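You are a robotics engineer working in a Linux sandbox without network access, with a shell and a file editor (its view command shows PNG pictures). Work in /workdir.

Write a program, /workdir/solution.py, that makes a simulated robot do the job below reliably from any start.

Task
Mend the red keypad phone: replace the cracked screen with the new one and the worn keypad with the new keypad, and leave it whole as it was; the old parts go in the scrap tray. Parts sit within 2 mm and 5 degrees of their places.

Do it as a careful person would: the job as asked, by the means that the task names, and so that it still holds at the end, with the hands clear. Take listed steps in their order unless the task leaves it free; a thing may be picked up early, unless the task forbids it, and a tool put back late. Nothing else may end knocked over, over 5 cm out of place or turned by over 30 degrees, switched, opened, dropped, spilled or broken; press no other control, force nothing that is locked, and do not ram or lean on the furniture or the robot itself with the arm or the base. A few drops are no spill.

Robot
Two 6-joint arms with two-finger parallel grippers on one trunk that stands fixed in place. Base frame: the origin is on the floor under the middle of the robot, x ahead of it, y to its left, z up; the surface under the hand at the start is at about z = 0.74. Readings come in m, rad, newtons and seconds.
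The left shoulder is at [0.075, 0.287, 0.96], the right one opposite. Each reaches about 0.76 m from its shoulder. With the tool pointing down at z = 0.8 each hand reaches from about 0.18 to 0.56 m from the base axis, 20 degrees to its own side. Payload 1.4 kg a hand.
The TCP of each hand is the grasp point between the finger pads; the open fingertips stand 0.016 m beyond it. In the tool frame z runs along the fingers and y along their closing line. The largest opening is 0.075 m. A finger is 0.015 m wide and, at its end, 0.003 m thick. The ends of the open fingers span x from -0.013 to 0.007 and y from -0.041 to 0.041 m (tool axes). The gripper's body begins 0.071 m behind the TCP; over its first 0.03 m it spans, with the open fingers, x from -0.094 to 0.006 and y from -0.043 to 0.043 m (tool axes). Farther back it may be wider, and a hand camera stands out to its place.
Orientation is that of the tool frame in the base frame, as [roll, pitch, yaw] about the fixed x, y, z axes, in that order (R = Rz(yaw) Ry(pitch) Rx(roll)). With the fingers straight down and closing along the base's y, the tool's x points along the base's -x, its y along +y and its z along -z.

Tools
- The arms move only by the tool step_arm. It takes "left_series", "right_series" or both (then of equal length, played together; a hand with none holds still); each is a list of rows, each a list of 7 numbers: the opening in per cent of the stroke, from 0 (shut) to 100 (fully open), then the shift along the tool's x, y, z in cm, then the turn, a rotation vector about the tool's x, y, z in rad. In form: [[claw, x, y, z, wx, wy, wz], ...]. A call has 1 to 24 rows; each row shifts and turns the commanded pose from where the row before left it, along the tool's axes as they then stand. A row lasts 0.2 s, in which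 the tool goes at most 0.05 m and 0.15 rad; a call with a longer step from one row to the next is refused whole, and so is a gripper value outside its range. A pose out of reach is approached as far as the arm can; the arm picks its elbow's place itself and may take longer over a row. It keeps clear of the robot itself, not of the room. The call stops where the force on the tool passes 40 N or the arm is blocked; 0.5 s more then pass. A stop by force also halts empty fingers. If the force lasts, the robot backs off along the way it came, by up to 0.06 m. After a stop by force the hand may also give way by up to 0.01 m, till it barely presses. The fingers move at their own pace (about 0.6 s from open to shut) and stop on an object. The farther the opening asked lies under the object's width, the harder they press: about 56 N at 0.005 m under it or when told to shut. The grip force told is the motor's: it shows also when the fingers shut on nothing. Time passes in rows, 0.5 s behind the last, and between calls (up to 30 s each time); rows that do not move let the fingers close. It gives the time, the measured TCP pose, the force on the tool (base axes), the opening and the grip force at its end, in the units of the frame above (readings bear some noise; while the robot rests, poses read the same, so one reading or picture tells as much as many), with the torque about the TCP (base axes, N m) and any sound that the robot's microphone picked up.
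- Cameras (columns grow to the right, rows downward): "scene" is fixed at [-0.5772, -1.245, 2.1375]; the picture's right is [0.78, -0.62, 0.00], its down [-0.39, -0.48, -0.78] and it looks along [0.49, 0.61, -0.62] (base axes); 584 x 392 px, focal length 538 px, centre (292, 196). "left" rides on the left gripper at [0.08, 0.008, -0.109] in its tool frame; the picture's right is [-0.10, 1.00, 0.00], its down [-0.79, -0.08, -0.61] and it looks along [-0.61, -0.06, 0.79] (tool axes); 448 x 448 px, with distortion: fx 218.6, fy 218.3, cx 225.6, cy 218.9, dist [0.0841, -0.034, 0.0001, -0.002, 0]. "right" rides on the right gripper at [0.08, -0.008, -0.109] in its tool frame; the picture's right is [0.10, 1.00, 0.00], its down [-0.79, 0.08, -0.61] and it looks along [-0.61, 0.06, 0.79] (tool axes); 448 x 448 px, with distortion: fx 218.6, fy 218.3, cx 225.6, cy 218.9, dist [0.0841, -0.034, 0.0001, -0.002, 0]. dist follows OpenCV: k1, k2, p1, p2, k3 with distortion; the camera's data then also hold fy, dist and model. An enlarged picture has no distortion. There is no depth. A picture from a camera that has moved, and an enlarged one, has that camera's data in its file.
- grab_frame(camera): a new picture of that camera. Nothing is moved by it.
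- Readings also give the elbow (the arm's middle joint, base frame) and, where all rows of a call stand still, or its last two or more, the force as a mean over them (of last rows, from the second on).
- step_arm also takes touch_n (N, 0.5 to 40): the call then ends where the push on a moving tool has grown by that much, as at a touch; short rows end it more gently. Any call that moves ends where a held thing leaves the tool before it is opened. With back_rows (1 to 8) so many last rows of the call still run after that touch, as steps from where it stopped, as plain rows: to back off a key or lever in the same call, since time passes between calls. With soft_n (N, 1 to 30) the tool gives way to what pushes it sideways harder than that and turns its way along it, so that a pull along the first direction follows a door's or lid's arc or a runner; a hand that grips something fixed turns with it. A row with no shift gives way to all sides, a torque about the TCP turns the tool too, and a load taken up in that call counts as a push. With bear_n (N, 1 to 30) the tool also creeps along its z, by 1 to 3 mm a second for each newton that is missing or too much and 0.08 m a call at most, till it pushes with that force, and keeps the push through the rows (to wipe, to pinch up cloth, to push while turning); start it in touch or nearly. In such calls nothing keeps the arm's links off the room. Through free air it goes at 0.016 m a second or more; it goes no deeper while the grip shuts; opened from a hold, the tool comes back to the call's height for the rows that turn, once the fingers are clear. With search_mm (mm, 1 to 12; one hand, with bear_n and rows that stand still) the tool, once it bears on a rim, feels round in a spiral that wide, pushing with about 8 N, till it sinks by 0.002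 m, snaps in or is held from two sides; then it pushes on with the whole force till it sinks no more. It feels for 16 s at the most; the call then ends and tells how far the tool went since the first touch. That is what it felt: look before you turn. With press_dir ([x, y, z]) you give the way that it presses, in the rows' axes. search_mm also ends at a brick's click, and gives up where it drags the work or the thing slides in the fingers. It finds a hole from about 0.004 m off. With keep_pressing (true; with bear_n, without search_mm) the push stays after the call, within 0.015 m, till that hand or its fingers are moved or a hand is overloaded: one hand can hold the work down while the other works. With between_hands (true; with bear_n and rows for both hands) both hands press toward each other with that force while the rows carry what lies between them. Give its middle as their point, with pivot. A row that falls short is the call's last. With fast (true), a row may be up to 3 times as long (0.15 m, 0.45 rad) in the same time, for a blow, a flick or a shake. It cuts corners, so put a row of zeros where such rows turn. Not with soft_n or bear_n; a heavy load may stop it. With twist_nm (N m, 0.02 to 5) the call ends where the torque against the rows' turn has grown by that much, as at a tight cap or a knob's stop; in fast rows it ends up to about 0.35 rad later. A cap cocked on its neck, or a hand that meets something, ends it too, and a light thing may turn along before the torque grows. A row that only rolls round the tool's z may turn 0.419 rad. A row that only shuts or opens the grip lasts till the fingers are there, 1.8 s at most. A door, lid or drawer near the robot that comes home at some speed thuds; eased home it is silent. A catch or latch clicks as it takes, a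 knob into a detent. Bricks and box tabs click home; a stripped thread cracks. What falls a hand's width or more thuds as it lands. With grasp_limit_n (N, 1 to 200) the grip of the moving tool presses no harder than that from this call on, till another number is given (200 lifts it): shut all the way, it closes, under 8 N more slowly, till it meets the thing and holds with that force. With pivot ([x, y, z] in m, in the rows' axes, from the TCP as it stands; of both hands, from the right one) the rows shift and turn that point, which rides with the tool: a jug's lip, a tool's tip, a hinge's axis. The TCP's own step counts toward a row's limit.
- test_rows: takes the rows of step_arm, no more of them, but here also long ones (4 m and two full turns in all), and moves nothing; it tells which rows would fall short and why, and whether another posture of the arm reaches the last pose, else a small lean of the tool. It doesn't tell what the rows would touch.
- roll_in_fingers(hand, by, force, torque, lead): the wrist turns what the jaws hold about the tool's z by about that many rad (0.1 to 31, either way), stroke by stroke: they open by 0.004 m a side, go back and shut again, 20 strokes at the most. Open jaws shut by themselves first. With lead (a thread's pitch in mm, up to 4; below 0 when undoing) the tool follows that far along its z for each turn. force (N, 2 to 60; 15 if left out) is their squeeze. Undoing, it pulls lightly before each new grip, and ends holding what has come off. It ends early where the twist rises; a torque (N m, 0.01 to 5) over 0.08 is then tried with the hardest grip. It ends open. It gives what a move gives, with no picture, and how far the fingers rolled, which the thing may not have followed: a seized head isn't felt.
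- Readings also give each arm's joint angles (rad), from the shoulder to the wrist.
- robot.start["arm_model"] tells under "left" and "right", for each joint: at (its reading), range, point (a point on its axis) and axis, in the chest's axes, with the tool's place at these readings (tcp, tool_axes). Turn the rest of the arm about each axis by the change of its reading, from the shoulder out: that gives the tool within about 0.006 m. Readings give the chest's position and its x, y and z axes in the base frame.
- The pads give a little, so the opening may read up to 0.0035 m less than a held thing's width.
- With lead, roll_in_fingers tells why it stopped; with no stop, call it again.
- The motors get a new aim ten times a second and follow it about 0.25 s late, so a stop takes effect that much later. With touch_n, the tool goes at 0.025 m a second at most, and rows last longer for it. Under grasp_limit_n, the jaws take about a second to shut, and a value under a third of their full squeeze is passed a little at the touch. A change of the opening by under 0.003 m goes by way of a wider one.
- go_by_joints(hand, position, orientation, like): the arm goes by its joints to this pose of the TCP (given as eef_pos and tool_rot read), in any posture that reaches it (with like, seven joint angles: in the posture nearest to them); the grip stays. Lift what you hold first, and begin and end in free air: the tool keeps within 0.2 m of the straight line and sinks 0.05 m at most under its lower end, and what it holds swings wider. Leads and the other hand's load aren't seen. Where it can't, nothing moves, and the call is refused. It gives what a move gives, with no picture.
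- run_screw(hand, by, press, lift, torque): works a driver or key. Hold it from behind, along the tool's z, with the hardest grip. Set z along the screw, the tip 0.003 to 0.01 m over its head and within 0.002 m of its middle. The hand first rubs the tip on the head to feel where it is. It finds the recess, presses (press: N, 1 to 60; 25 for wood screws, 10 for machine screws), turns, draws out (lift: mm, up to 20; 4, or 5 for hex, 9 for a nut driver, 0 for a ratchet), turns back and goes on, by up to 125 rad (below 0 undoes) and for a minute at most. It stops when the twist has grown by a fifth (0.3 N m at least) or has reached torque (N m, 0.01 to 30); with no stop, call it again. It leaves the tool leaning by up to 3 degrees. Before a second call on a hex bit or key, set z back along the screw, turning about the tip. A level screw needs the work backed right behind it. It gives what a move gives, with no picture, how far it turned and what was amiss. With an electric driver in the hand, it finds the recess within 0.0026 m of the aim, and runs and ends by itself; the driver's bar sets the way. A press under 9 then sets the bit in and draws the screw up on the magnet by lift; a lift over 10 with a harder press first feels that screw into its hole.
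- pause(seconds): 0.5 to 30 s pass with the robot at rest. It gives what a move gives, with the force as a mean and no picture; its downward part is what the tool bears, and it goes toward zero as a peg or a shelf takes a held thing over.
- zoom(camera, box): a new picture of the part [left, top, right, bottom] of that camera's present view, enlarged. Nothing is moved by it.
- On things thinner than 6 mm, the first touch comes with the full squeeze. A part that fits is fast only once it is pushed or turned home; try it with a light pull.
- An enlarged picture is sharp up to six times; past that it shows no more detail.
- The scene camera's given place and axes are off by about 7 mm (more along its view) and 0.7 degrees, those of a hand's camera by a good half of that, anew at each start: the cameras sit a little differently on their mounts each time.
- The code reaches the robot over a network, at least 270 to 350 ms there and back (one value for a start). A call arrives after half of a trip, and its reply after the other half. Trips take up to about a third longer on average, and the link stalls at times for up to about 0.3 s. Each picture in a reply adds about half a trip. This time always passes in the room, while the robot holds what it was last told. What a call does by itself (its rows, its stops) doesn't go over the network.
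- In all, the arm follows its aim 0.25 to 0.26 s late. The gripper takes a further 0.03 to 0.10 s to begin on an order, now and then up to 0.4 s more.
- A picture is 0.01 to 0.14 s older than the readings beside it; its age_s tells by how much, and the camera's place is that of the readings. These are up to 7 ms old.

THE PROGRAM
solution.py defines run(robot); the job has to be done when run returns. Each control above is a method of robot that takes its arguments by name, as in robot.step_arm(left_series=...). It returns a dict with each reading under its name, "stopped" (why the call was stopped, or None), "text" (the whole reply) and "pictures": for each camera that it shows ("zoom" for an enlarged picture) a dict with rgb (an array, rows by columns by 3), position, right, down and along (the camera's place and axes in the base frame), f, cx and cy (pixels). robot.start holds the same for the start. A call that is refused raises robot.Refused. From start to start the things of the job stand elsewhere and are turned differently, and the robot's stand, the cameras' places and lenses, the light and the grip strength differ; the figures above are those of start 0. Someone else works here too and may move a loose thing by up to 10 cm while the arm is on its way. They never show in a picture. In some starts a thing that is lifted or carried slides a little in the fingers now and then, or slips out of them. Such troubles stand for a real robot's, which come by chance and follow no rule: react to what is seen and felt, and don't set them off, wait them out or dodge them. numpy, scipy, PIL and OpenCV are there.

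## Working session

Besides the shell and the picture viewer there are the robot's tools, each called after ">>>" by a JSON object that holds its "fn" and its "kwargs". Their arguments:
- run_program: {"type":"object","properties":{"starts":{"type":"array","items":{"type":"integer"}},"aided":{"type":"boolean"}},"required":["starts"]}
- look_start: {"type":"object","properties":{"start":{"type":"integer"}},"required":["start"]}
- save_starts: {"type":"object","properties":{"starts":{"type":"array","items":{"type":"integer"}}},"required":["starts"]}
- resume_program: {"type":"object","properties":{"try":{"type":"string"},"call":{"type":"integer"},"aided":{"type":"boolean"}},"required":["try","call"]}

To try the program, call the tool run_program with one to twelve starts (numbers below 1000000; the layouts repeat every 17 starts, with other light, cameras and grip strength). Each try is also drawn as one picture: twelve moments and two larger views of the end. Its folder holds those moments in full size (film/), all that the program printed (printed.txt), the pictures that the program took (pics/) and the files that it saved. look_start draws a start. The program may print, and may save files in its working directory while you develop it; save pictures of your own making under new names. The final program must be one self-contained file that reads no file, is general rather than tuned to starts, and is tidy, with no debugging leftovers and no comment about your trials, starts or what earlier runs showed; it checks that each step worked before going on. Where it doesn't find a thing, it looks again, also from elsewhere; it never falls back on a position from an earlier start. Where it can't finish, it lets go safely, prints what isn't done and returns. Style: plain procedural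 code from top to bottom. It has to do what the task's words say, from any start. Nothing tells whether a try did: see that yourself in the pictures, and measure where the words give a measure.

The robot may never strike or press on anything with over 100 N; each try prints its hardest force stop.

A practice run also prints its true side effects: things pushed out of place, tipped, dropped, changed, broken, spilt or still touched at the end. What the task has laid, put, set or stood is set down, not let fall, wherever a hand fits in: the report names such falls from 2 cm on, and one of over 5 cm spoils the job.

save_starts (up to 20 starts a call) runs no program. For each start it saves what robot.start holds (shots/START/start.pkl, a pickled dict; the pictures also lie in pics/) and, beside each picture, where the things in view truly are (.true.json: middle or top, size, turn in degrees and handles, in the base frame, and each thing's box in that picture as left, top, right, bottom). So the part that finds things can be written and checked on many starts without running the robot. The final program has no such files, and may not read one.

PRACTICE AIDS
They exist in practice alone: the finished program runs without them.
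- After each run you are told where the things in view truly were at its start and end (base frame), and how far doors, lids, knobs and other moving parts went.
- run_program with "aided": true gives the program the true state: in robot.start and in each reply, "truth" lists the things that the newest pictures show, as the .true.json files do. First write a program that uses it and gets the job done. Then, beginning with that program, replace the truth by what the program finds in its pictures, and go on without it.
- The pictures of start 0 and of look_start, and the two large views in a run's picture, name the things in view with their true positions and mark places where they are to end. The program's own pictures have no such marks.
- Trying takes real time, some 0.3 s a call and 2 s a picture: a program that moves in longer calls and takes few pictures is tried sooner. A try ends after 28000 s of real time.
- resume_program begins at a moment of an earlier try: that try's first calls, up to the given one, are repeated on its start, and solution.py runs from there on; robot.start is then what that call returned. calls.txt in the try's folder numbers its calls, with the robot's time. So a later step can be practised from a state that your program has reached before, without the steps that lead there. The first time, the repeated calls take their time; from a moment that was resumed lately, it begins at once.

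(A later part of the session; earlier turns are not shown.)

```bash
cd /workdir && ./pr 027_start68 | sed -n 60,150p; cat src/g_steps.py src/h_run.py
```

```text
[79 176s] set down cracked screen [-0.7 -0.1 -0.7 -0.1 1.8 -1.9]
[82 180s] sight cracked screen 1.0 [-2.5 6.8 0.2 4.4 -5.5 3. ]
[82 180s] PRINT Done: scrap the cracked screen
[85 188s] look_around new screen right [ 407.8 -212.9 740. ] 0.151 [ 93.1 28.5 4.6 8.2 -28.6 43.5] 0.94
[85 188s] choose new screen right False 10 0 -5.8 -5.8
[87 198s] sight new screen 1.0 [-4. -7.1 7. -9.3 34.6 -6.9]
[87 198s] miss [ -3.1 -7.8 -22.5 -7.3 33.9 -17.5]
[89 201s] sight new screen 1.0 [-0.4 0.4 0.1 -0.5 0.5 -1. ]
[89 201s] miss [ -1. -0.7 -15.8 0.5 5.9 -1.1]
[91 204s] sight new screen 1.0 [-0.1 -0. 0.1 0.4 -0.4 -0.9]
[91 204s] miss [-0.3 -0.4 -1.1 0.9 -0.6 -0.5]
[93 207s] sight new screen 1.0 [ 0.2 0.2 0.1 0.2 -0.9 0.1]
[93 207s] miss [ 1.1 0.2 1.3 1.3 -2.2 -0.3]
[95 209s] sight new screen 1.0 [ 0.1 -0.3 -0.1 -0.4 -0.2 0.6]
[95 209s] miss [-2.3 -0.7 -0.7 -1.2 6.6 0.5]
[97 212s] sight new screen 1.0 [-0.3 0.1 -0.1 -0.1 1.5 -0.1]
[97 212s] miss [ 0.5 0.3 0.2 1.2 -2.8 0.7]
[100 217s] held new screen 1.0 [ 0. -0.3 0.3 -14.5 -0.8 0.3]
[100 217s] picked new screen 0.035
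[103 225s] PRINT INJECT fit_in new screen [76.0, -185.0, 44.0]
[103 225s] PRINT Trying again: the new screen is not in the fingers
[110 234s] fallen? new screen 0.38 [ 10.6 -6.1 -3.6 29.6 701.2 288.7]
[111 234s] fallen? new screen 1.0 [ 1.3 -4.1 -1. -468.9 -56.4 -172.7]
[111 234s] look_around new screen right [ 491. -174.4 752. ] 0.151 [ 1.3 -1.3 -1. -471.7 -7. 32.8] 1.0
[111 234s] choose new screen right True 10 2 -2.5 -2.5
[114 269s] sight new screen 1.0 [-2.7 1.8 0.8 13.9 33. -1.5]
[114 269s] miss [ -3.4 1.1 -30. 13.7 31.3 -6. ]
[116 272s] sight new screen 1.0 [ 0.8 -1.8 -0.2 2. 3. -4.4]
[116 272s] miss [ -1. -1.6 -16.3 2.7 11.3 -3.8]
[118 275s] sight new screen 1.0 [ 0.7 -0.7 0.2 -1.1 -0.4 -1.1]
[118 275s] miss [ 2.1 -2.2 -0.3 -3.6 -1. -2.6]
[120 278s] sight new screen 1.0 [ 0.4 0.4 -0. 1.6 -2.1 -0.6]
[120 278s] miss [ 1.3 -0.5 -0.1 -3.7 -2.1 -2.4]
[124 287s] held new screen 1.0 [-1.4 0. 0.1 4.7 3.4 2.8]
[124 287s] picked new screen 0.0409
[127 295s] held new screen 1.0 [ 0. 0. -0. 0.3 -0.3 0. ]
[128 298s] set down new screen [-0.1 0.2 0.8 1.2 1.7 -0.8]
[131 302s] sight new screen 1.0 [ 0.2 0.2 0.7 10.7 8.7 -0.3]
[131 302s] choose new screen left False 10 1 -3.7 -4.1
[135 315s] sight new screen 1.0 [-1.9 -6.2 1. -3.2 1.8 -5.1]
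[135 315s] miss [ -2.3 -6.4 -30.3 -7.9 3. -7.9]
[137 318s] sight new screen 1.0 [-0.5 0.1 0.2 1.4 1.3 1.3]
[137 318s] miss [ -0.7 -0.1 -14.6 3.6 2.1 -3.8]
[139 321s] sight new screen 1.0 [ 0. 0.4 -0. 2.5 -1. -2.6]
[139 321s] miss [-0.1 -0.3 -0.3 1.9 -0.9 -3.1]
[142 327s] held new screen 1.0 [ 0. 0.3 0.3 -1.1 -0.1 0.3]
[142 327s] picked new screen 0.0353
[144 332s] held new screen 1.0 [ 0. -0. 0. -0.5 -0.2 0.2]
[145 336s] set down new screen [-0.7 0. 3.7 -0.6 -0. -0.1]
[148 340s] sight new screen 1.0 [-0.4 1.3 0.9 16.5 17.6 0.8]
[148 340s] choose new screen left False 10 1 -5.7 -5.7
[150 344s] sight new screen 1.0 [ 0.5 0.4 -0.8 2.9 -3.7 -2. ]
[150 344s] miss [ 1.1 -0.5 -31.1 2.6 -1.8 2.1]
[152 347s] sight new screen 1.0 [ 0.3 -0.6 0. -1.3 -0.9 0.8]
[152 347s] miss [ 0.9 -0.2 -14.4 2.9 -1.1 0.9]
[154 350s] sight new screen 1.0 [-0.2 -0.3 0.3 1.4 -0.6 0.7]
[154 350s] miss [ 1.6 -1. -0. -2.4 -7.9 0.9]
[157 355s] held new screen 1.0 [-0. 1. 0.2 -0.6 0.6 -0.4]
[157 355s] picked new screen 0.0353
[159 359s] held new screen 1.0 [ 0. -0. -0. 0.4 -0.2 -0.1]
[160 363s] set down new screen [ 0.1 0.9 3.6 -0.6 3. 0.6]
[163 367s] sight new screen 1.0 [-1.3 1.1 0.8 18. 13.5 -2.1]
[163 367s] choose new screen left False 10 1 -5.6 -5.6
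[165 371s] sight new screen 1.0 [ 0.7 0.2 -0.8 0.7 -2.3 -0.7]
[165 371s] miss [ -0.3 1.7 -31. 4. -2. -0.3]
[167 374s] sight new screen 1.0 [ 0.1 -0.7 -0. -0.5 -1.3 -0. ]
[167 374s] miss [ -0.2 0.6 -14.4 5.2 3.4 0.2]
[169 377s] sight new screen 1.0 [-0. -0. 0.1 -0.1 0.1 1.2]
[169 377s] miss [-0.4 0.5 -0.5 3.1 1.5 0.3]
[172 383s] held new screen 1.0 [ 0.1 -0.6 0.3 -0.5 -0.2 -0.2]
[172 383s] picked new screen 0.0353
[174 386s] held new screen 1.0 [-0. -0. 0. 0.2 -0.1 -0.3]
[175 390s] set down new screen [-0.8 -0.2 3.3 5. 4.7 -1.1]
[178 395s] sight new screen 1.0 [-1.3 1.2 1. 13.3 10.3 -1.6]
[178 395s] PRINT Trying again: no hand can bring the new screen to its place
[181 400s] choose new screen left False 10 1 -5.6 -5.6
[183 403s] sight new screen 1.0 [ 0. -0.7 -0.7 0.4 -0.4 -2.3]
[183 403s] miss [ 0.5 -0.2 -31.5 0.9 -3.3 -7.6]
[185 406s] sight new screen 1.0 [ 0. -0.3 0.2 -0.9 -0.6 0. ]
[185 406s] miss [ -0.1 -0.5 -14.2 -0. -2.6 2.3]
[187 410s] sight new screen 1.0 [-0.4 0. -0.1 1.8 1. 1. ]
[187 410s] miss [-0.9 0.3 -2. 3.9 1.8 2.7]
[189 412s] sight new screen 1.0 [ 0.3 -0.2 0.1 -0.8 -1. -0.1]
[189 412s] miss [-0.7 0.8 -1.8 1.4 1.3 -9. ]
[191 415s] sight new screen 1.0 [ 0.3 -0.1 -0.2 -0.9 -3.2 -1.5]
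[191 415s] miss [ 0. 0.1 -0.4 -14.3 15.3 6.1]
[194 420s] held new screen 1.0 [ 0.2 -0.1 0.2 -0.7 0.2 0.1]
[194 420s] picked new screen 0.035
[196 424s] held new screen 1.0 [ 0. 0. -0. 0.4 -0.1 0.2]
[197 427s] set down new screen [-1.8 1. 3.4 3. 3.8 0.8]
[200 431s] sight new screen 1.0 [-0.7 1.8 0.8 12.7 13. -0.1]
# ---------------------------------------------------------------- the steps of the repair

HOVER = 4.2 * MM  # a part is lined up this high over its seat


def park(job, name):
    locate(job, "tray")
    if not holders(job):
        pick_up(job, name, [])
    lay_aside(job, holders(job)[0])


def slots(job, name):
    """Places for an old part in the tray, those clear of the other old part first."""
    tray = locate(job, "tray")
    tray = job["places"]["tray"] = tray @ frame(yaw=np.pi * (tray[0, 0] < 0))
    places = [tray @ frame(x * MM, 0, 4 * MM, yaw * DEG) for x in (18, -42, 45) for yaw in (0, 180, 25, -25, 155, -155)]
    other = "cracked screen" if name == "worn keypad" else "worn keypad"
    return sorted(places, key=lambda place: overlap(job, name, place, other))


def in_tray(job, name):
    place = locate(job, name)
    return (abs(apply(inv(locate(job, "tray")), place[:3, 3])) < (0.07, 0.055, 0.02)).all()


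def scrap(job, name):
    if not holders(job) and in_tray(job, name):
        return
    hand, slot = take(job, name, slots(job, name))
    slot[:2, 3] = apply(job["places"]["tray"], (-0.045, 0, 0))[:2]  # from here the whole tray is in view
    carry(job, hand, raised(slot, 0.036))
    sight(job, hand, "tray")
    hand, slot = take(job, name, slots(job, name))
    set_down(job, hand, slot)
    if not in_tray(job, name):
        raise RuntimeError("the %s does not lie in the tray" % name)


def steer(job, hand, seat):
    """Lines the held part up over its seat, such that lowering the shoulder alone takes it in."""
    tolerance = np.array([0.4 * MM, 0.4 * MM, 1.2 * MM, DEG, 1.3 * DEG, 0.6 * DEG])
    for _ in range(14):
        see_phone(job, hand)
        part = hand["tool"] @ hand["load"]
        sinking = rates_at(hand, part[:3, 3])[:, 1]
        miss = gap(raised(seat, 1.7 * MM), part)
        miss -= sinking * miss[2] / sinking[2]
        miss[2] = seat[2, 3] + HOVER - part[2, 3]
        say('   miss', miss * 1e3)  # DEV
        if (abs(miss) < tolerance).all():
            return (seat[2, 3] - 1.5 * MM - part[2, 3]) / sinking[2]
        miss[:2] += sinking[:2] * miss[2] / sinking[2]
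        nudge(hand, miss, part[:3, 3], tolerance, sinking[:2] / sinking[2])
        check_hold(job, hand)
        tolerance *= 1.07
    raise RuntimeError("the %s does not line up with its seat" % hand["held"])


def settled(hand, part, seat):
    """Distance is what a picture tells least surely: slides a part along the line of sight to the seat's level."""
    ray = part[:3, 3] - (hand["tool"] @ hand["mount"])[:3, 3]
    return frame(*ray * (seat[2, 3] - part[2, 3]) / ray[2]) @ part


def is_seated(hand, part, seat, slack):
    off = gap(settled(hand, part, seat), seat)
    off[2] = part[2, 3] - seat[2, 3]
    say('>>> seated?', off * 1e3, hand['heard'])  # DEV
    return (abs(off) / slack < [1.4 * MM, 1.2 * MM, 1.2 * MM, 1.6 * DEG, 1.6 * DEG, 2.5 * DEG]).all()


def lay_in(job, name):
    """Sets a part into its seat and lets go of it. Returns the hand that did it."""
    seat = seat_of(job, name)
    hand, _ = take(job, name, [seat])
    hand["heard"] = ""
    carry(job, hand, raised(seat, 0.016))
    see_phone(job, hand)
    move(hand, raised(seat, HOVER + MM) @ inv(hand["load"]), pace=0.008)
    check_hold(job, hand)
    drop = steer(job, hand, seat)
    DEV['verbose'] = True  # DEV
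    follow(hand, [hand["angles"] + (0, share * drop, 0, 0, 0, 0) for share in (0.25, 0.5, 0.75, 1)], free=False)
    for wiggles in range(3):
        if wiggles:
            wiggle(hand, gap(seat, hand["tool"] @ hand["load"]))
        check_hold(job, hand)
        see_phone(job, hand)
        if has_snapped(hand) or is_seated(hand, hand["tool"] @ hand["load"], seat, 1 + 0.4 * wiggles):
            let_go(job, hand, 0.016)
            return hand
    raise RuntimeError("the %s does not go into its seat" % name)


def inspect(job, hand, name):
    """Checks that a part that was let go of lies in its seat."""
    seat = seat_of(job, name)
    see_phone(job, hand, name)
    pose = sight(job, hand, name)
    if not is_seated(hand, pose, seat, 1.4 if name == "cover" else 1):
        raise RuntimeError("the %s does not sit right" % name)
    job["places"][name] = levelled(settled(hand, pose, seat), seat[2, 3])


def fit_in(job, name):
    hand = lay_in(job, name)
    inspect(job, hand, name)
    job["fitted"].add(name)
    for hand in job["hands"]:
        hand["heard"] = ""


def has_snapped(hand):
    return hand["heard"].rfind("snap") > hand["heard"].rfind("pop")


def push_home(job, hand):
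    """Pushes the laid-on cover down with the fingertips, on the bar between its two windows."""
    spot = apply(seat_of(job, "cover"), np.array([3, 0, 8]) * MM) + (0, 0, TIP_RADIUS)
    set_grip(hand, 0.016)
    for height in (5 * MM, -2 * MM):
        see_phone(job, hand, "cover")
        tip = apply(hand["tool"], tip_of(hand["tool"]))
        move(hand, raised(frame(*(spot - tip)) @ hand["tool"], height), pace=0.006, free=height > 0)
    for force in (12, 18, 26):
        see_phone(job, hand, "cover")
        miss = spot - apply(hand["tool"], tip_of(hand["tool"]))
        say('push', force, miss * 1e3)  # DEV
        if norm(miss) > 5 * MM:
            break
        press(hand, force)
        if has_snapped(hand):
            break
    move(hand, raised(hand["tool"], 0.016), pace=0.01, free=False)
    set_grip(hand, STROKE)


def close_up(job):
    """Lays the cover on and pushes till it clicks. Once it has clicked, it is not taken up again."""
    clicked = [hand for hand in job["hands"] if "snap" in hand["heard"]]
    hand = clicked[0] if clicked else lay_in(job, "cover")
    if hand["held"]:
        let_go(job, hand, 0.016)
    for _ in range(3):
        if not has_snapped(hand):
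            inspect(job, hand, "cover")
            push_home(job, hand)
    if not has_snapped(hand):
        raise RuntimeError("the cover does not click on")
    inspect(job, hand, "cover")


def back_off(hand):
    """After a mishap: the hand comes up, and fingers that hold no part open first."""
    if not hand["held"] and hand["grip"] == 0:
        set_grip(hand, min(hand["opening"] + 0.01, STROKE))
    rise = CARRY_HEIGHT - tip_height(hand["tool"])
    if rise > -0.02:
        path, _ = line(hand, hand["tool"], raised(hand["tool"], max(rise, 3 * MM)), hand["angles"], 0.012)
        follow(hand, path, free=False)
    reset_command(hand)


def persist(job, step, *arguments):
    """Does a step, taking it up again after a mishap. Tells whether it got done."""
    mishaps = (RuntimeError, job["hands"][0]["robot"].Refused)
    for _ in range(8):
        try:
            DEV['verbose'] = False  # DEV
            step(job, *arguments)
            return True
        except LookupError as loss:
            print("Giving up:", loss)
            break
        except mishaps as mishap:
            print("Trying again:", mishap)
            DEV['verbose'] = False  # DEV
        for hand in job["hands"]:
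            with contextlib.suppress(*mishaps):
                if hand["held"]:
                    check_hold(job, hand)
            with contextlib.suppress(*mishaps):
                back_off(hand)
    return False


def clear_away(job):
    for hand in holders(job):
        lay_aside(job, hand)
    for hand in job["hands"]:
        withdraw(hand)


def run(robot):
    job = {"hands": [new_hand(robot, "left"), new_hand(robot, "right")],
           "places": {"vice": frame(0.42, -0.001, TABLE_Z)},
           "lost": {"vice", "tray", "new screen", "new keypad"},
           "fitted": {"cover", "worn keypad", "cracked screen"},
           "failed grasps": []}
    steps = [("find the phone", survey),
             ("take the cover off", park, "cover"),
             ("scrap the worn keypad", scrap, "worn keypad"),
             ("scrap the cracked screen", scrap, "cracked screen"),
             ("fit the new screen", fit_in, "new screen"),
             ("fit the new keypad", fit_in, "new keypad"),
             ("click the cover on", close_up)]
    undone = []
    while steps:
        title, step, *parts = steps.pop(0)
        if persist(job, step, *parts):
            print("Done:", title)
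            continue
        undone.append(title)
        if step is not scrap or parts[0] in job["fitted"]:  # an old part that is out of the phone hinders nothing
            break
    persist(job, clear_away)
    undone += [title for title, *_ in steps]
    print("Not done: " + ", ".join(undone) if undone else "The phone is mended.")
```

```bash
cd /workdir && cat src/a_geom.py src/b_models.py src/d_arm.py
```

```text
"""Mend the keypad phone: cover off, old parts to the scrap tray, new parts in, cover on.

The arms are soft and their readings are some degrees off, so every grasp and every fit is steered by
the hand cameras: outline models of the fingers, the vice and the parts are fitted to the pictures.
Poses are 4 x 4 matrices in metres. A thing's own frame has its origin under its middle, x toward the
phone's screen end and z up. Outlines are written in millimetres.
"""
import contextlib
import itertools

import cv2
import numpy as np
from numpy.linalg import inv, norm
from scipy.ndimage import gaussian_filter1d
from scipy.spatial.transform import Rotation

MM = 0.001
DEG = np.pi / 180
TABLE_Z = 0.74
SEAT_Z = 0.029  # height of the phone's circuit board over the table


# ---------------------------------------------------------------- poses

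def frame(x=0.0, y=0.0, z=0.0, yaw=0.0):
    c, s = np.cos(yaw), np.sin(yaw)
    return np.array([[c, -s, 0, x], [s, c, 0, y], [0, 0, 1, z], [0, 0, 0, 1.0]])


def apply(pose, points):
    return np.asarray(points) @ pose[:3, :3].T + pose[:3, 3]


def gap(goal, pose):
    """The shift and the turn, in base axes, that lead from pose to goal."""
    return np.r_[goal[:3, 3] - pose[:3, 3], Rotation.from_matrix(goal[:3, :3] @ pose[:3, :3].T).as_rotvec()]


def moved(pose, step):
    result = pose.copy()
    result[:3, :3] = Rotation.from_rotvec(step[3:]).as_matrix() @ pose[:3, :3]
    result[:3, 3] += step[:3]
    return result


def raised(pose, height):
    return frame(z=height) @ pose


def yaw_of(pose):
    return np.arctan2(-pose[0, 1], pose[1, 1])


def tilt_of(pose):
    return np.arccos(np.clip(pose[2, 2], -1, 1))


def levelled(pose, z):
    return frame(pose[0, 3], pose[1, 3], z, yaw_of(pose))


def corners(pose, low, high):
    return apply(pose, np.array(list(itertools.product(*zip(low, high)))) * MM)


# ---------------------------------------------------------------- what the things look like

MAT, PLATE, YELLOW = (95, 135, 155), (68, 70, 74), (175, 138, 38)
RED, TAN, WHITE, SILVER = (150, 42, 46), (175, 157, 110), (210, 208, 202), (180, 183, 185)
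GLASS, DEAD_GLASS, ORANGE = (108, 122, 108), (78, 86, 76), (210, 140, 34)
CIRCUIT, TRAY, TABLE, GROUND = (35, 72, 50), (185, 65, 38), (155, 153, 146), (75, 110, 120)
GROUNDS = (GROUND, TABLE, TRAY)  # what a loose part may be seen against
RED_KEY, GREEN_KEY, GROOVE = (180, 62, 55), (80, 146, 82), (120, 106, 70)


def sides(which, x0, x1, y0, y1, z, inner, outer, trim=1.5, seen=0):
    """Edges of a level rectangle: near, far, right, left. With seen = 1 an edge counts only when the
    camera is on its inner side, with seen = -1 only when it is on its outer side."""
    edges = {"n": ((x0, y0 + trim, z), (x0, y1 - trim, z), (-1, 0, 0)),
             "f": ((x1, y0 + trim, z), (x1, y1 - trim, z), (1, 0, 0)),
             "r": ((x0 + trim, y0, z), (x1 - trim, y0, z), (0, -1, 0)),
             "l": ((x0 + trim, y1, z), (x1 - trim, y1, z), (0, 1, 0))}
    return [edges[k] + (inner, outer, seen) for k in which]


def outline(edges, solids=(), grey=0.4, slack=0.25):
    """Cuts edges into short pieces, each with the step in colour that is expected across it.
    Brightness counts only by the share 'grey', so that shadows do not pass for edges.
    The edges may lie about 'slack' off where they are said to be."""
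    rows = []
    for start, end, outward, inner, outer, seen in edges:
        along = np.subtract(end, start)
        count = int(np.clip(round(norm(along) / 4), 1, 14))
        for t in (np.arange(count) + 0.5) / count:
            place = np.r_[start + t * along, along * min(0.5 / count, 3 / norm(along)), outward] * MM
            steps = np.log((np.broadcast_to(outer, (3, 3)) + 20.0) / np.add(inner, 20.0))
            rows.append(np.r_[place, seen, steps.ravel()])
    rows = np.array(rows)
    mix = np.eye(3) - (1 - grey) / 3
    return {"at": rows[:, :3], "half": rows[:, 3:6], "outward": rows[:, 6:9], "seen": rows[:, 9],
            "steps": rows[:, 10:].reshape(-1, 3, 3) @ mix, "solids": solids, "mix": mix, "slack": slack * MM}


def finger_outline(opening):
    lines = [((5.6, 2.92, 14), (5.6, 6.91, -9), (0, 1, 0)), ((5.6, 8.39, -14), (5.6, 21.26, -45), (0, 1, 0)),
             ((-6.5, -0.12, 16), (-36.5, 1, -18.8), (0, -1, 0)), ((4, 0, 15.7), (-4, -0.12, 15.7), (0, -1, 0)),
             ((5.7, 0.3, 15), (5.7, 1.3, 15), (0.86, 0, 0.5))]
    edges = []
    for mirror in ((1, 1, 1), (1, -1, 1)):
        for start, end, outward in lines:
            ends = (np.array([start, end]) + (0, opening / MM / 2, 0)) * mirror
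            edges.append((*ends, np.multiply(outward, mirror), (50, 50, 50), (110, 125, 130), 0))
    return outline(edges, grey=1.0)


def placed(edges, pose):
    turn, shift = pose[:3, :3], pose[:3, 3] / MM
    return [(turn @ start + shift, turn @ end + shift, turn @ outward, *rest) for start, end, outward, *rest in edges]


def rim_edges(colour):
    return (sides("nrl", -24.6, 24.6, -20.05, 20.05, 1.1, colour, GROUNDS, 6, 1)
            + sides("nrl", -24.6, 24.6, -20.05, 20.05, 0.25, colour, GROUNDS, 6, -1)
            + sides("f", -22.2, 22.2, -17.9, 17.9, 7.35, colour, GROUNDS, 3, 1))


def digit_edges(ink, key, skip=0):
    """Both sides of the strokes of a keypad's digits, but for those within 'skip' of its middle line."""
    bars = ([("nf", x, y, 0.42, 0.35) for x, y in CROSS_STROKES] + [("rl", x, y, 0.35, 0.5) for x, y in LONG_STROKES])
    return [edge for which, x, y, dx, dy in bars if abs(y) >= skip
            for edge in sides(which, x - dx, x + dx, y - dy, y + dy, 8.36, ink, key, 0)]


def hold_at(width, height, turn=0, x=0):
    """A way to hold a part: where the middle between the fingertips goes, and the part's width there."""
    return {"pose": frame(x * MM, 0, height * MM, turn * DEG), "width": width * MM, "crosswise": turn != 0}


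CROSS_STROKES = [(6.4, 13.1), (6.4, 10.6), (10.8, 0.1), (6.4, -0.6), (10.8, -11.6), (8.6, -11.6), (6.4, -11.6),
                 (-1.2, 12.6), (2.2, -0.3), (0.4, -0.1), (-2.2, 0.1), (2.2, -11.8), (0.3, -11.9), (-2.2, -11.7),
                 (-6.3, 12.6), (-6.4, 0.1), (-8.6, 0.1), (-10.9, 0.1), (-6.5, -11.6), (-9, -11.4), (-10.9, -11.6),
                 (-15.1, 0.1), (-19.5, 0.1)]
LONG_STROKES = [(8.6, 11.6), (9.8, -1.1), (9.8, -12.7), (7.5, -12.8), (0.5, 10.8), (1.2, 1.1), (-0.8, -1.3),
                (-0.1, -10.4), (-0.8, -12.9), (-7.4, 1.2), (-9.8, 1.3), (-7.4, -1.1), (-9.8, -1.2), (-7.8, -10.4),
                (-8.6, -12.9), (-17.3, 1.3), (-17.3, -1.2), (-10.5, 12.2)]
PLATE_EDGES = sides("nrl", -95, 95, -60, 60, 8.8, PLATE, MAT, 12, 1)
VICE_EDGES = (sides("f", -95, 95.4, -60, 60, 8.8, PLATE, MAT, 12, 1)
              + sides("rl", -68, -56.85, -25.95, 25.95, 25.75, YELLOW, PLATE, seen=1)
              + sides("rl", 56.85, 68, -25.95, 25.95, 25.75, YELLOW, PLATE, seen=1)
              + sides("f", 77.8, 89.05, -25.15, 25.15, 10.3, WHITE, PLATE))
JAW_EDGES = [sides("f", 0, x, -25.95, 25.95, 25.75, YELLOW, PLATE, seen=1)[0] for x in (-56.85, 68)]
CIRCUIT_EDGES = (sides("nrl", -55.8, 55.8, -23.65, 23.65, 29.2, CIRCUIT, (55, 56, 60), 8)
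                 + sides("f", -55.8, 55.8, -23.65, 23.65, 29.2, CIRCUIT, YELLOW, 8)
                 + sides("nfrl", -49.11, -2.09, -19.02, 19.02, 29.2, WHITE, CIRCUIT, 2))
COVER_EDGES = (sides("nfrl", -55.9, 55.9, -23.96, 23.96, 0.2, RED, (PLATE, YELLOW, TAN), 10, -1)
               + sides("nfrl", -56.2, 56.2, -23.85, 23.85, 7.25, RED, (PLATE, YELLOW, TAN), 10, 1)
               + sides("nfrl", 11.93, 43.75, -16.3, 16.3, 8, DEAD_GLASS, RED, 2, -1)
               + sides("nfrl", -48.05, -2.85, -18.1, 18.1, 8, (110, 110, 100), RED, 2, -1))
SCREEN_RIM = sides("nfrl", -21, 21, -17.92, 17.92, 4.95, SILVER, GROUNDS, 2, 1)
SCREEN_MARKS = (sides("nfrl", -12.34, 18.61, -15.52, 15.52, 5.15, GLASS, SILVER, 1)
                + sides("frl", -20.5, -14.45, -8.81, 8.81, 5.15, ORANGE, SILVER, 1) * 2)
COLOURED_KEYS = (sides("nrl", 13.4, 21, -17.03, -6.4, 7.72, RED_KEY, WHITE, 1)
                 + sides("nrl", 13.4, 21, 6.4, 17.03, 7.72, GREEN_KEY, WHITE, 1))
NEW_KEYPAD_MARKS = placed(COLOURED_KEYS * 3 + digit_edges((90, 90, 90), WHITE), frame(-0.45 * MM, 0, 0.8 * MM))
WORN_KEYPAD_EDGES = (rim_edges(TAN) + sides("rl", -20, 20, -5.27, 5.27, 8.4, TAN, GROOVE)
                     + [sides("f", 0, x, -16, 16, 8.4, TAN, GROOVE)[0] for x in (-13.95, -5.22, 3.51, 12.24)])
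KEY_BLOCK = ((-21.9, -17.4, 0), (21.9, 17.4, 7))
PHONE_BLOCK = ((-54, -22.5, 20), (54, 22.5, 28))
CLOSED_BLOCK = ((-55, -23, 20), (55, 23, 35.5))
VICE_BLOCKS = [((-95, -60, 0), (95, 60, 10)), ((-70, -26, 0), (68, 26, 29))]
COVER_BARS = [((x0, y0, 0), (x1, y1, 8)) for x0, x1, y0, y1 in
              ((-57, -47, -25, 25), (-4, 13, -25, 25), (43, 57, -25, 25), (-57, 57, -25, -16), (-57, 57, 16, 25))]

# Rough top views, as rectangles (x0, x1, y0, y1, colour) painted one over the other.
SCREEN_FACE = [(-23, 23, -20, 20, GROUND), (-21, 21, -18, 18, SILVER), (-12.3, 18.5, -15.5, 15.5, GLASS),
               (-20.5, -14.4, -8.8, 8.8, ORANGE)]
NEW_KEYPAD_FACE = [(-29, 27, -24, 24, GROUND), (-25, 23, -20, 20, WHITE), (13, 21, -17, -6, RED_KEY),
                   (13, 21, 6, 17, GREEN_KEY)]
WORN_KEYPAD_FACE = [(-31, 31, -26, 26, GROUND), (-24.5, 24.5, -20, 20, TAN)]
COVER_FACE = [(-64, 62, -30, 30, GROUND), (-58, 56, -24, 24, RED), (-48, -3, -18, 18, GROUND),
              (12, 44, -16, 16, GROUND)]
VICE_FACE = [(-110, 110, -75, 75, MAT), (-100, 88, -60, 60, PLATE), (-74, 68, -26, 26, YELLOW),
             (-56, 58, -24, 24, RED), (-45, 0, -18, 18, TAN), (15, 47, -16, 16, DEAD_GLASS)]
TRAY_FACE = [(-105, 105, -90, 90, TABLE), (-85, 85, -70, 70, TRAY)]

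# half: half length, half width and height. outline: for views from afar. detail: for close views.
# seat: where it belongs along the phone. holds: the usual one, and a crosswise one for where that has no room.
SCREEN = {"half": (21, 18, 5), "face": SCREEN_FACE, "seat": 25.5, "holds": [hold_at(36, 1.7), hold_at(42, 1.7, 90)],
          "outline": outline(SCREEN_RIM + SCREEN_MARKS, grey=0.6), "detail": outline(SCREEN_MARKS, grey=0.6)}
KEYPAD = {"half": (24.5, 20, 9), "seat": -25.5, "holds": [hold_at(36, 2.8), hold_at(45, 2.8, 90)]}
COVER_OUTLINE = outline(COVER_EDGES, grey=0.2)
TRAY_OUTLINE = outline(sides("nfrl", -85, 85, -70, 70, 24, TRAY, TABLE, 15, 1)
                       + sides("nfrl", -84.5, 84.5, -69.5, 69.5, 2, TRAY, TABLE, 15, -1), grey=0.1, slack=1.2)
THINGS = {
    "vice": {"half": (95, 60, 26), "face": VICE_FACE,
             "outline": outline(VICE_EDGES + PLATE_EDGES + placed(COVER_EDGES[1:], frame(z=SEAT_Z)), [CLOSED_BLOCK])},
    "tray": {"half": (85, 70, 24), "face": TRAY_FACE, "outline": TRAY_OUTLINE, "detail": TRAY_OUTLINE},
    "cover": {"half": (56, 24, 8), "face": COVER_FACE, "outline": COVER_OUTLINE, "detail": COVER_OUTLINE,
              "seat": 0, "holds": [hold_at(48, 3.5), hold_at(8, 2.5, 90, -52)]},
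    "new screen": SCREEN,
    "cracked screen": dict(SCREEN, face=SCREEN_FACE + [(-3, 14, -9, 4, DEAD_GLASS)]),
    "new keypad": dict(KEYPAD, face=NEW_KEYPAD_FACE, detail=outline(NEW_KEYPAD_MARKS, grey=0.25),
                       outline=outline(rim_edges(WHITE) + COLOURED_KEYS * 2, [KEY_BLOCK], grey=0.3)),
    "worn keypad": dict(KEYPAD, face=WORN_KEYPAD_FACE, outline=outline(WORN_KEYPAD_EDGES, [KEY_BLOCK]),
                        detail=outline(WORN_KEYPAD_EDGES + digit_edges(GROOVE, TAN, 5), [KEY_BLOCK])),
}


def box_of(name, margin=0.0):
    x, y, z = THINGS[name]["half"]
    return (-x - margin, -y - margin, 0), (x + margin, y + margin, z)


# ---------------------------------------------------------------- moving an arm

JOINTS = [0, 1, 3, 4, 5, 6]
STROKE = 0.075
HEEL = np.array([3.7, 0, 14.7]) * MM  # middle of the fingertips' rounded back corner, in the tool frame
TOE = np.array([-5.0, 0, 14.4]) * MM  # and of their front corner
TIP_RADIUS = 1.9 * MM
# How far each joint trails its command while it slides backward and forward; the shoulder's is per metre of reach.
LAG = np.array([[-0.006, -0.08, -0.02, -0.021, -0.019, -0.015], [0.007, 0.055, 0.013, 0.021, 0.019, 0.015]])
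STIFFNESS = np.array([80, 80, 80, 10, 10, 10])  # N m for each rad that a joint trails its command
JERK = np.array([0.002, 0.0025, 0.0035, 0.003, 0.002, 0.0025])  # scatter of where a joint comes to rest


def new_hand(robot, side):
    start = robot.start
    model, chest = start["arm_model"][side], np.array(start["chest position"])
    home = frame(*(model["tcp"] + chest))
    home[:3, :3] = Rotation.from_matrix(np.transpose(model["tool_axes"])).as_matrix()
    hand = {key: np.array(model[key], float)[JOINTS] for key in ("at", "axis", "point", "range")}
    hand["axis"] /= norm(hand["axis"], axis=1, keepdims=True)
    hand["point"] += chest
    hand["range"][2, 0] = 0.4  # the elbow stays bent
    hand.update(robot=robot, side=side, home=home, aim=hand["at"].copy(), grip=STROKE, learnt=np.zeros((2, 6)),
                held=None, hold=None, load=np.eye(4), offset=np.zeros(3), twist=np.eye(4), heard="",
                lens=start["pictures"][side], mount=inv(home) @ camera_pose(start["pictures"][side]))
    take_reading(hand, start)
    return hand


def forward(hand, angles):
    """The tool's pose as the motors would read it at these joint angles, and its Jacobian."""
    pose, axes, points = np.eye(4), [], []
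    turns = Rotation.from_rotvec(hand["axis"] * (angles - hand["at"])[:, None]).as_matrix()
    for axis, point, turn in zip(hand["axis"], hand["point"], turns):
        axes.append(pose[:3, :3] @ axis)
        points.append(apply(pose, point))
        link = frame(*(point - turn @ point))
        link[:3, :3] = turn
        pose = pose @ link
    pose = pose @ hand["home"]
    return pose, np.c_[np.cross(axes, pose[:3, 3] - points), axes].T


def solve(hand, tool, angles):
    """Joint angles that truly bring the tool to this pose, and how far they miss it.
    Where a joint is near the end of its range, the tool's turn gives way before its place does."""
    goal = frame(*-hand["offset"]) @ tool @ inv(hand["twist"])
    low, high = hand["range"].T + [[0.1], [-0.07]]
    weights = np.diag(np.repeat([1, 0.03], 3))
    for _ in range(40):
        pose, jacobian = forward(hand, angles)
        miss, usable = gap(goal, pose), np.ones(6, bool)
        for _ in range(3):
            step = np.linalg.lstsq(weights @ jacobian * usable, weights @ miss, rcond=1e-4)[0]
            usable &= np.where(step > 0, angles < high, angles > low)
        if abs(step).max() < 1e-5:
            break
        angles = np.clip(angles + step * min(1, 0.4 / abs(step).max()), low, high)
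    return angles, miss


def take_reading(hand, reply):
    side = hand["side"]
    pose = frame(*reply[side + "_eef_pos"])
    pose[:3, :3] = Rotation.from_euler("xyz", reply[side + "_tool_rot"]).as_matrix()
    angles = np.array(reply[side + "_joint angles"])[JOINTS]
    by_joints, jacobian = forward(hand, angles)
    weighted = jacobian.T * [16, 16, 16, 1, 1, 1]
    hand["angles"] = angles + np.linalg.solve(weighted @ jacobian + np.eye(6), weighted @ gap(pose, by_joints))
    hand["read"] = forward(hand, hand["angles"])[0]
    hand["tool"] = frame(*hand["offset"]) @ hand["read"] @ hand["twist"]
    hand["opening"] = reply[side + "_opening"]
    hand["heard"] += "".join(row for row in reply.get("text", "").splitlines() if row.startswith("heard"))


def correct_reading(hand, seen, known):
    """A thing known to be at one pose was seen at another: the difference is the error of the readings."""
    hand["tool"] = known @ inv(seen) @ hand["tool"]
    hand["offset"] = hand["tool"][:3, 3] - hand["read"][:3, 3]
    hand["twist"][:3, :3] = hand["read"][:3, :3].T @ hand["tool"][:3, :3]


def send(hand, aims, **options):
    """Leads the arm's command through these joint angles, one row for each unless the step is too long."""
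    rows, last = [], forward(hand, hand["aim"])[0]
    for aim in aims:
        pose = forward(hand, aim)[0]
        whole = gap(pose, last)
        count = int(max(norm(whole[:3]) / 0.049, norm(whole[3:]) / 0.148)) + 1
        for _ in range(count):
            shift, turn = whole.reshape(2, 3) / count @ last[:3, :3]
            rows.append([float(v) for v in (100 * hand["grip"] / STROKE, *(100 * shift), *turn)])
            last = moved(last, whole / count)
    hand["aim"] = aims[-1]
    for first in range(0, len(rows), 24):
        reply = hand["robot"].step_arm(**{hand["side"] + "_series": rows[first:first + 24]}, **options)
        take_reading(hand, reply)
        if reply["stopped"]:
            hand["aim"] = hand["angles"].copy()
            raise RuntimeError(reply["stopped"])
    DEV_send(hand, reply, len(rows))  # DEV


def reset_command(hand):
    """Rows are steps from the last command, which a stop shifts. This sets it to a known pose: the present one."""
    turn = Rotation.from_matrix(hand["read"][:3, :3]).as_euler("xyz")
    reply = hand["robot"].go_by_joints(hand=hand["side"], position=hand["read"][:3, 3].tolist(),
                                       orientation=turn.tolist(), like=np.insert(hand["angles"], 2, 0).tolist())
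    hand.update(aim=hand["angles"], learnt=np.zeros((2, 6)))
    take_reading(hand, reply)


def lags(hand, angles):
    reach = 0.02 + 0.264 * np.sin(angles[1]) + 0.252 * np.sin(angles[1] + angles[2] - 0.24)
    return LAG * [1, max(reach, 0.15), 1, 1, 1, 1] + hand["learnt"]


def follow(hand, path, free=True):
    """Takes the joints along a path. Each one's command leads it by its lag, which is learnt in free air,
    and is eased at the end, so that the joint does not creep on."""
    aims, aim, last, way = [], hand["aim"], hand["angles"], np.zeros(6)
    for angles in path:
        moves = abs(angles - last) > 0.001
        way = np.where(moves, np.sign(angles - last), way)
        back, forth = lags(hand, angles)
        aim = np.where(moves, angles + np.where(way > 0, forth, back), aim)
        if not aims:
            aims.append(np.where(moves, aim - (angles - last), aim))
        aims.append(aim)
        last = np.where(moves, angles, last)
    send(hand, aims + [aim, aim, aim - 0.25 * way * (forth - back)])
    DEV_follow(hand, way, aim, last, len(path), free)  # DEV
    if free:
        surprise = np.clip(last - hand["angles"], -0.015, 0.015)
        hand["learnt"] = np.clip(hand["learnt"] + 0.5 * surprise * [way < 0, way > 0], -0.03, 0.03)


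def line(hand, start, goal, angles, pace):
    whole = gap(goal, start)
    count = int(max(norm(whole[:3]) / pace, norm(whole[3:]) / (4 * pace))) + 1
    shares = np.arange(1, count + 1) / count
    if count > 1 or norm(whole[:3]) > 4 * MM:
        shares = np.sin(np.arange(1, count + 3) / (count + 2) * np.pi / 2) ** 2
    path = []
    for share in shares:
        angles, miss = solve(hand, moved(start, whole * share), angles)
        path.append(angles)
    return path, norm(miss[:3]) < 4 * MM and norm(miss[3:]) < 20 * DEG


def move(hand, *goals, pace=0.025, free=True):
    """Moves the tool in straight lines through the goals, by about 'pace' a row."""
    path, start = [hand["angles"]], hand["tool"]
    for goal in goals:
        leg, reached = line(hand, start, goal, path[-1], pace)
        if not reached:
            raise RuntimeError("the %s hand does not reach %s" % (hand["side"], goal[:3, 3].round(3).tolist()))
        path, start = path + leg, goal
    follow(hand, path[1:], free)


def rates_at(hand, point):
    """How a point that rides with the tool shifts and turns with each joint."""
    jacobian = forward(hand, hand["angles"])[1]
    jacobian[:3] += np.cross(jacobian[3:].T, point - hand["tool"][:3, 3]).T
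    return jacobian


def nudge(hand, miss, point, tolerance, slant=(0, 0)):
    """Cuts a small miss at a point that rides with the tool. A joint that moves at all comes to rest a
    little at random, so it takes those joints that do it with the least scatter.
    With a slant, the sideways miss is counted from a line that leans so, not from the vertical."""
    weights = np.diag(1 / tolerance)
    weights[:2, 2] = -np.array(slant) / tolerance[:2]
    rates, miss = weights @ rates_at(hand, point), weights @ miss
    plans = []
    for chosen in itertools.product((0, 1), repeat=6):
        step = np.linalg.lstsq(rates * chosen, miss, rcond=None)[0] * chosen
        rest, scatter = rates @ step - miss, rates * (JERK + 0.08 * abs(step)) * chosen
        plans.append((abs(rest).max() > 0.8, norm(rest) ** 2 + norm(scatter) ** 2, tuple(step)))
    step = np.array(min(plans)[2])
    if (abs(hand["angles"] + step - hand["range"].mean(1)) > np.ptp(hand["range"], axis=1) / 2 - 0.03).any():
        raise RuntimeError("the %s arm is at the end of its reach" % hand["side"])
    before = hand["angles"]  # DEV
    follow(hand, [hand["angles"] + step])
    DEV_nudge(hand, step, before)  # DEV


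def bearing(hand, force):
    """The command under which the hand, where it now stands, pushes with this force."""
    jacobian = forward(hand, hand["angles"])[1]
    return hand["angles"] + lags(hand, hand["angles"]).mean(0) + force @ jacobian[:3] / STIFFNESS


def press(hand, force):
    send(hand, [bearing(hand, (0, 0, -share * force)) for share in (0.25, 0.5, 0.75, 1, 1, 1, 1, 0.6, 0.3)])


def wiggle(hand, miss):
    """Rubs the held part round in a small spiral under a light push, urging it along the miss."""
    middle = bearing(hand, np.r_[1.2 * miss[:2] / max(norm(miss[:2]), MM), -3.5])
    rest = bearing(hand, (0, 0, -3.5))
    sizes = [min(1, row / 10, (23 - row) / 8) for row in range(24)]
    send(hand, [rest + (middle - rest) * min(1, 2 * size)
                + 0.05 * size * np.array([0, 0, 0, np.cos(0.8 * row), np.sin(0.8 * row), 0.5 * np.sin(1.4 * row)])
                for row, size in enumerate(sizes)])


def set_grip(hand, opening, **options):
    hand["grip"] = opening
    send(hand, [hand["aim"]] * 2, **options)


def tip_of(tool):
    """The middle of the lower of the fingertips' two rounded corners, in the tool frame."""
    return min(HEEL, TOE, key=lambda corner: tool[2, :3] @ corner)


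def tip_height(tool):
    return apply(tool, tip_of(tool))[2] - TIP_RADIUS - TABLE_Z


def stance(x, z, lean):
    """The tool's pose in a thing's frame, leaning forward, with the fingertips' lowest points at x and z."""
    pose = np.eye(4)
    pose[:3, :3] = Rotation.from_euler("y", np.pi - lean).as_matrix()
    pose[:3, 3] = (x, 0, z + TIP_RADIUS) - pose[:3, :3] @ tip_of(pose)
    return pose


# ---------------------------------------------------------------- looking with a hand's camera

def snap(hand, points, hide_fingers=True):
    """An enlarged picture that holds these points."""
    lens, eye = hand["lens"], hand["tool"] @ hand["mount"]
    size = len(lens["rgb"])
    pixels = np.clip(project(new_picture(lens, eye), points), 0, size)
    half = np.clip(np.ptp(pixels, axis=0).max() / 2 + 6, size / 10, size / 2)
    middle = np.clip((pixels.min(0) + pixels.max(0)) / 2, half, size - half)
    box = [float(v) for v in np.r_[middle - half, middle + half]]
    picture = new_picture(hand["robot"].zoom(camera=hand["side"], box=box)["pictures"]["zoom"], eye)
    if hide_fingers:
        tip = [(x, y, 10 if hand["held"] else 16) for x in (6, -8) for y in (0.5, 3)]
        knee = [(6, 0, -12), (6, 7.5, -12), (-33, 0, -12), (-33, 7.5, -12)]
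        root = [(x, y, -62) for x in (6, -88) for y in (0, 30)]
        hulls = [(np.array(part) * MM + (0, hand["opening"] / 2, 0)) * (1, mirror, 1)
                 for part in (tip + knee, knee + root) for mirror in (1, -1)]
        for hull in hulls + [corners(np.eye(4), (-94, -75, -110), (7, 75, -60))]:
            polygon = cv2.convexHull(np.clip(project(picture, apply(hand["tool"], hull)), -9000, 9000).astype(np.int32))
            cv2.fillConvexPoly(picture["free"], polygon, 0)
            cv2.polylines(picture["free"], [polygon], True, 0, 3)
    DEV_snap(hand, picture)  # DEV
    return picture


def find_mount(hand):
    """Finds how the camera truly sits on the hand, from the outline of the open fingers."""
    model = finger_outline(STROKE)
    picture = snap(hand, corners(hand["tool"], (0, -60, -25), (10, 60, 22)), hide_fingers=False)
    seen, _ = fit(picture, model, hand["tool"], 12, 6, 0.4, 0.4)
    seen, share = fit(picture, model, moved(hand["tool"], gap(seen, hand["tool"]) * [1, 1, 1, 0, 0, 0]),
                      4, 4, 0.4, 0.4)
    if share > 0.85:
        hand["mount"] = inv(seen) @ picture["eye"]
    return share > 0.85
```

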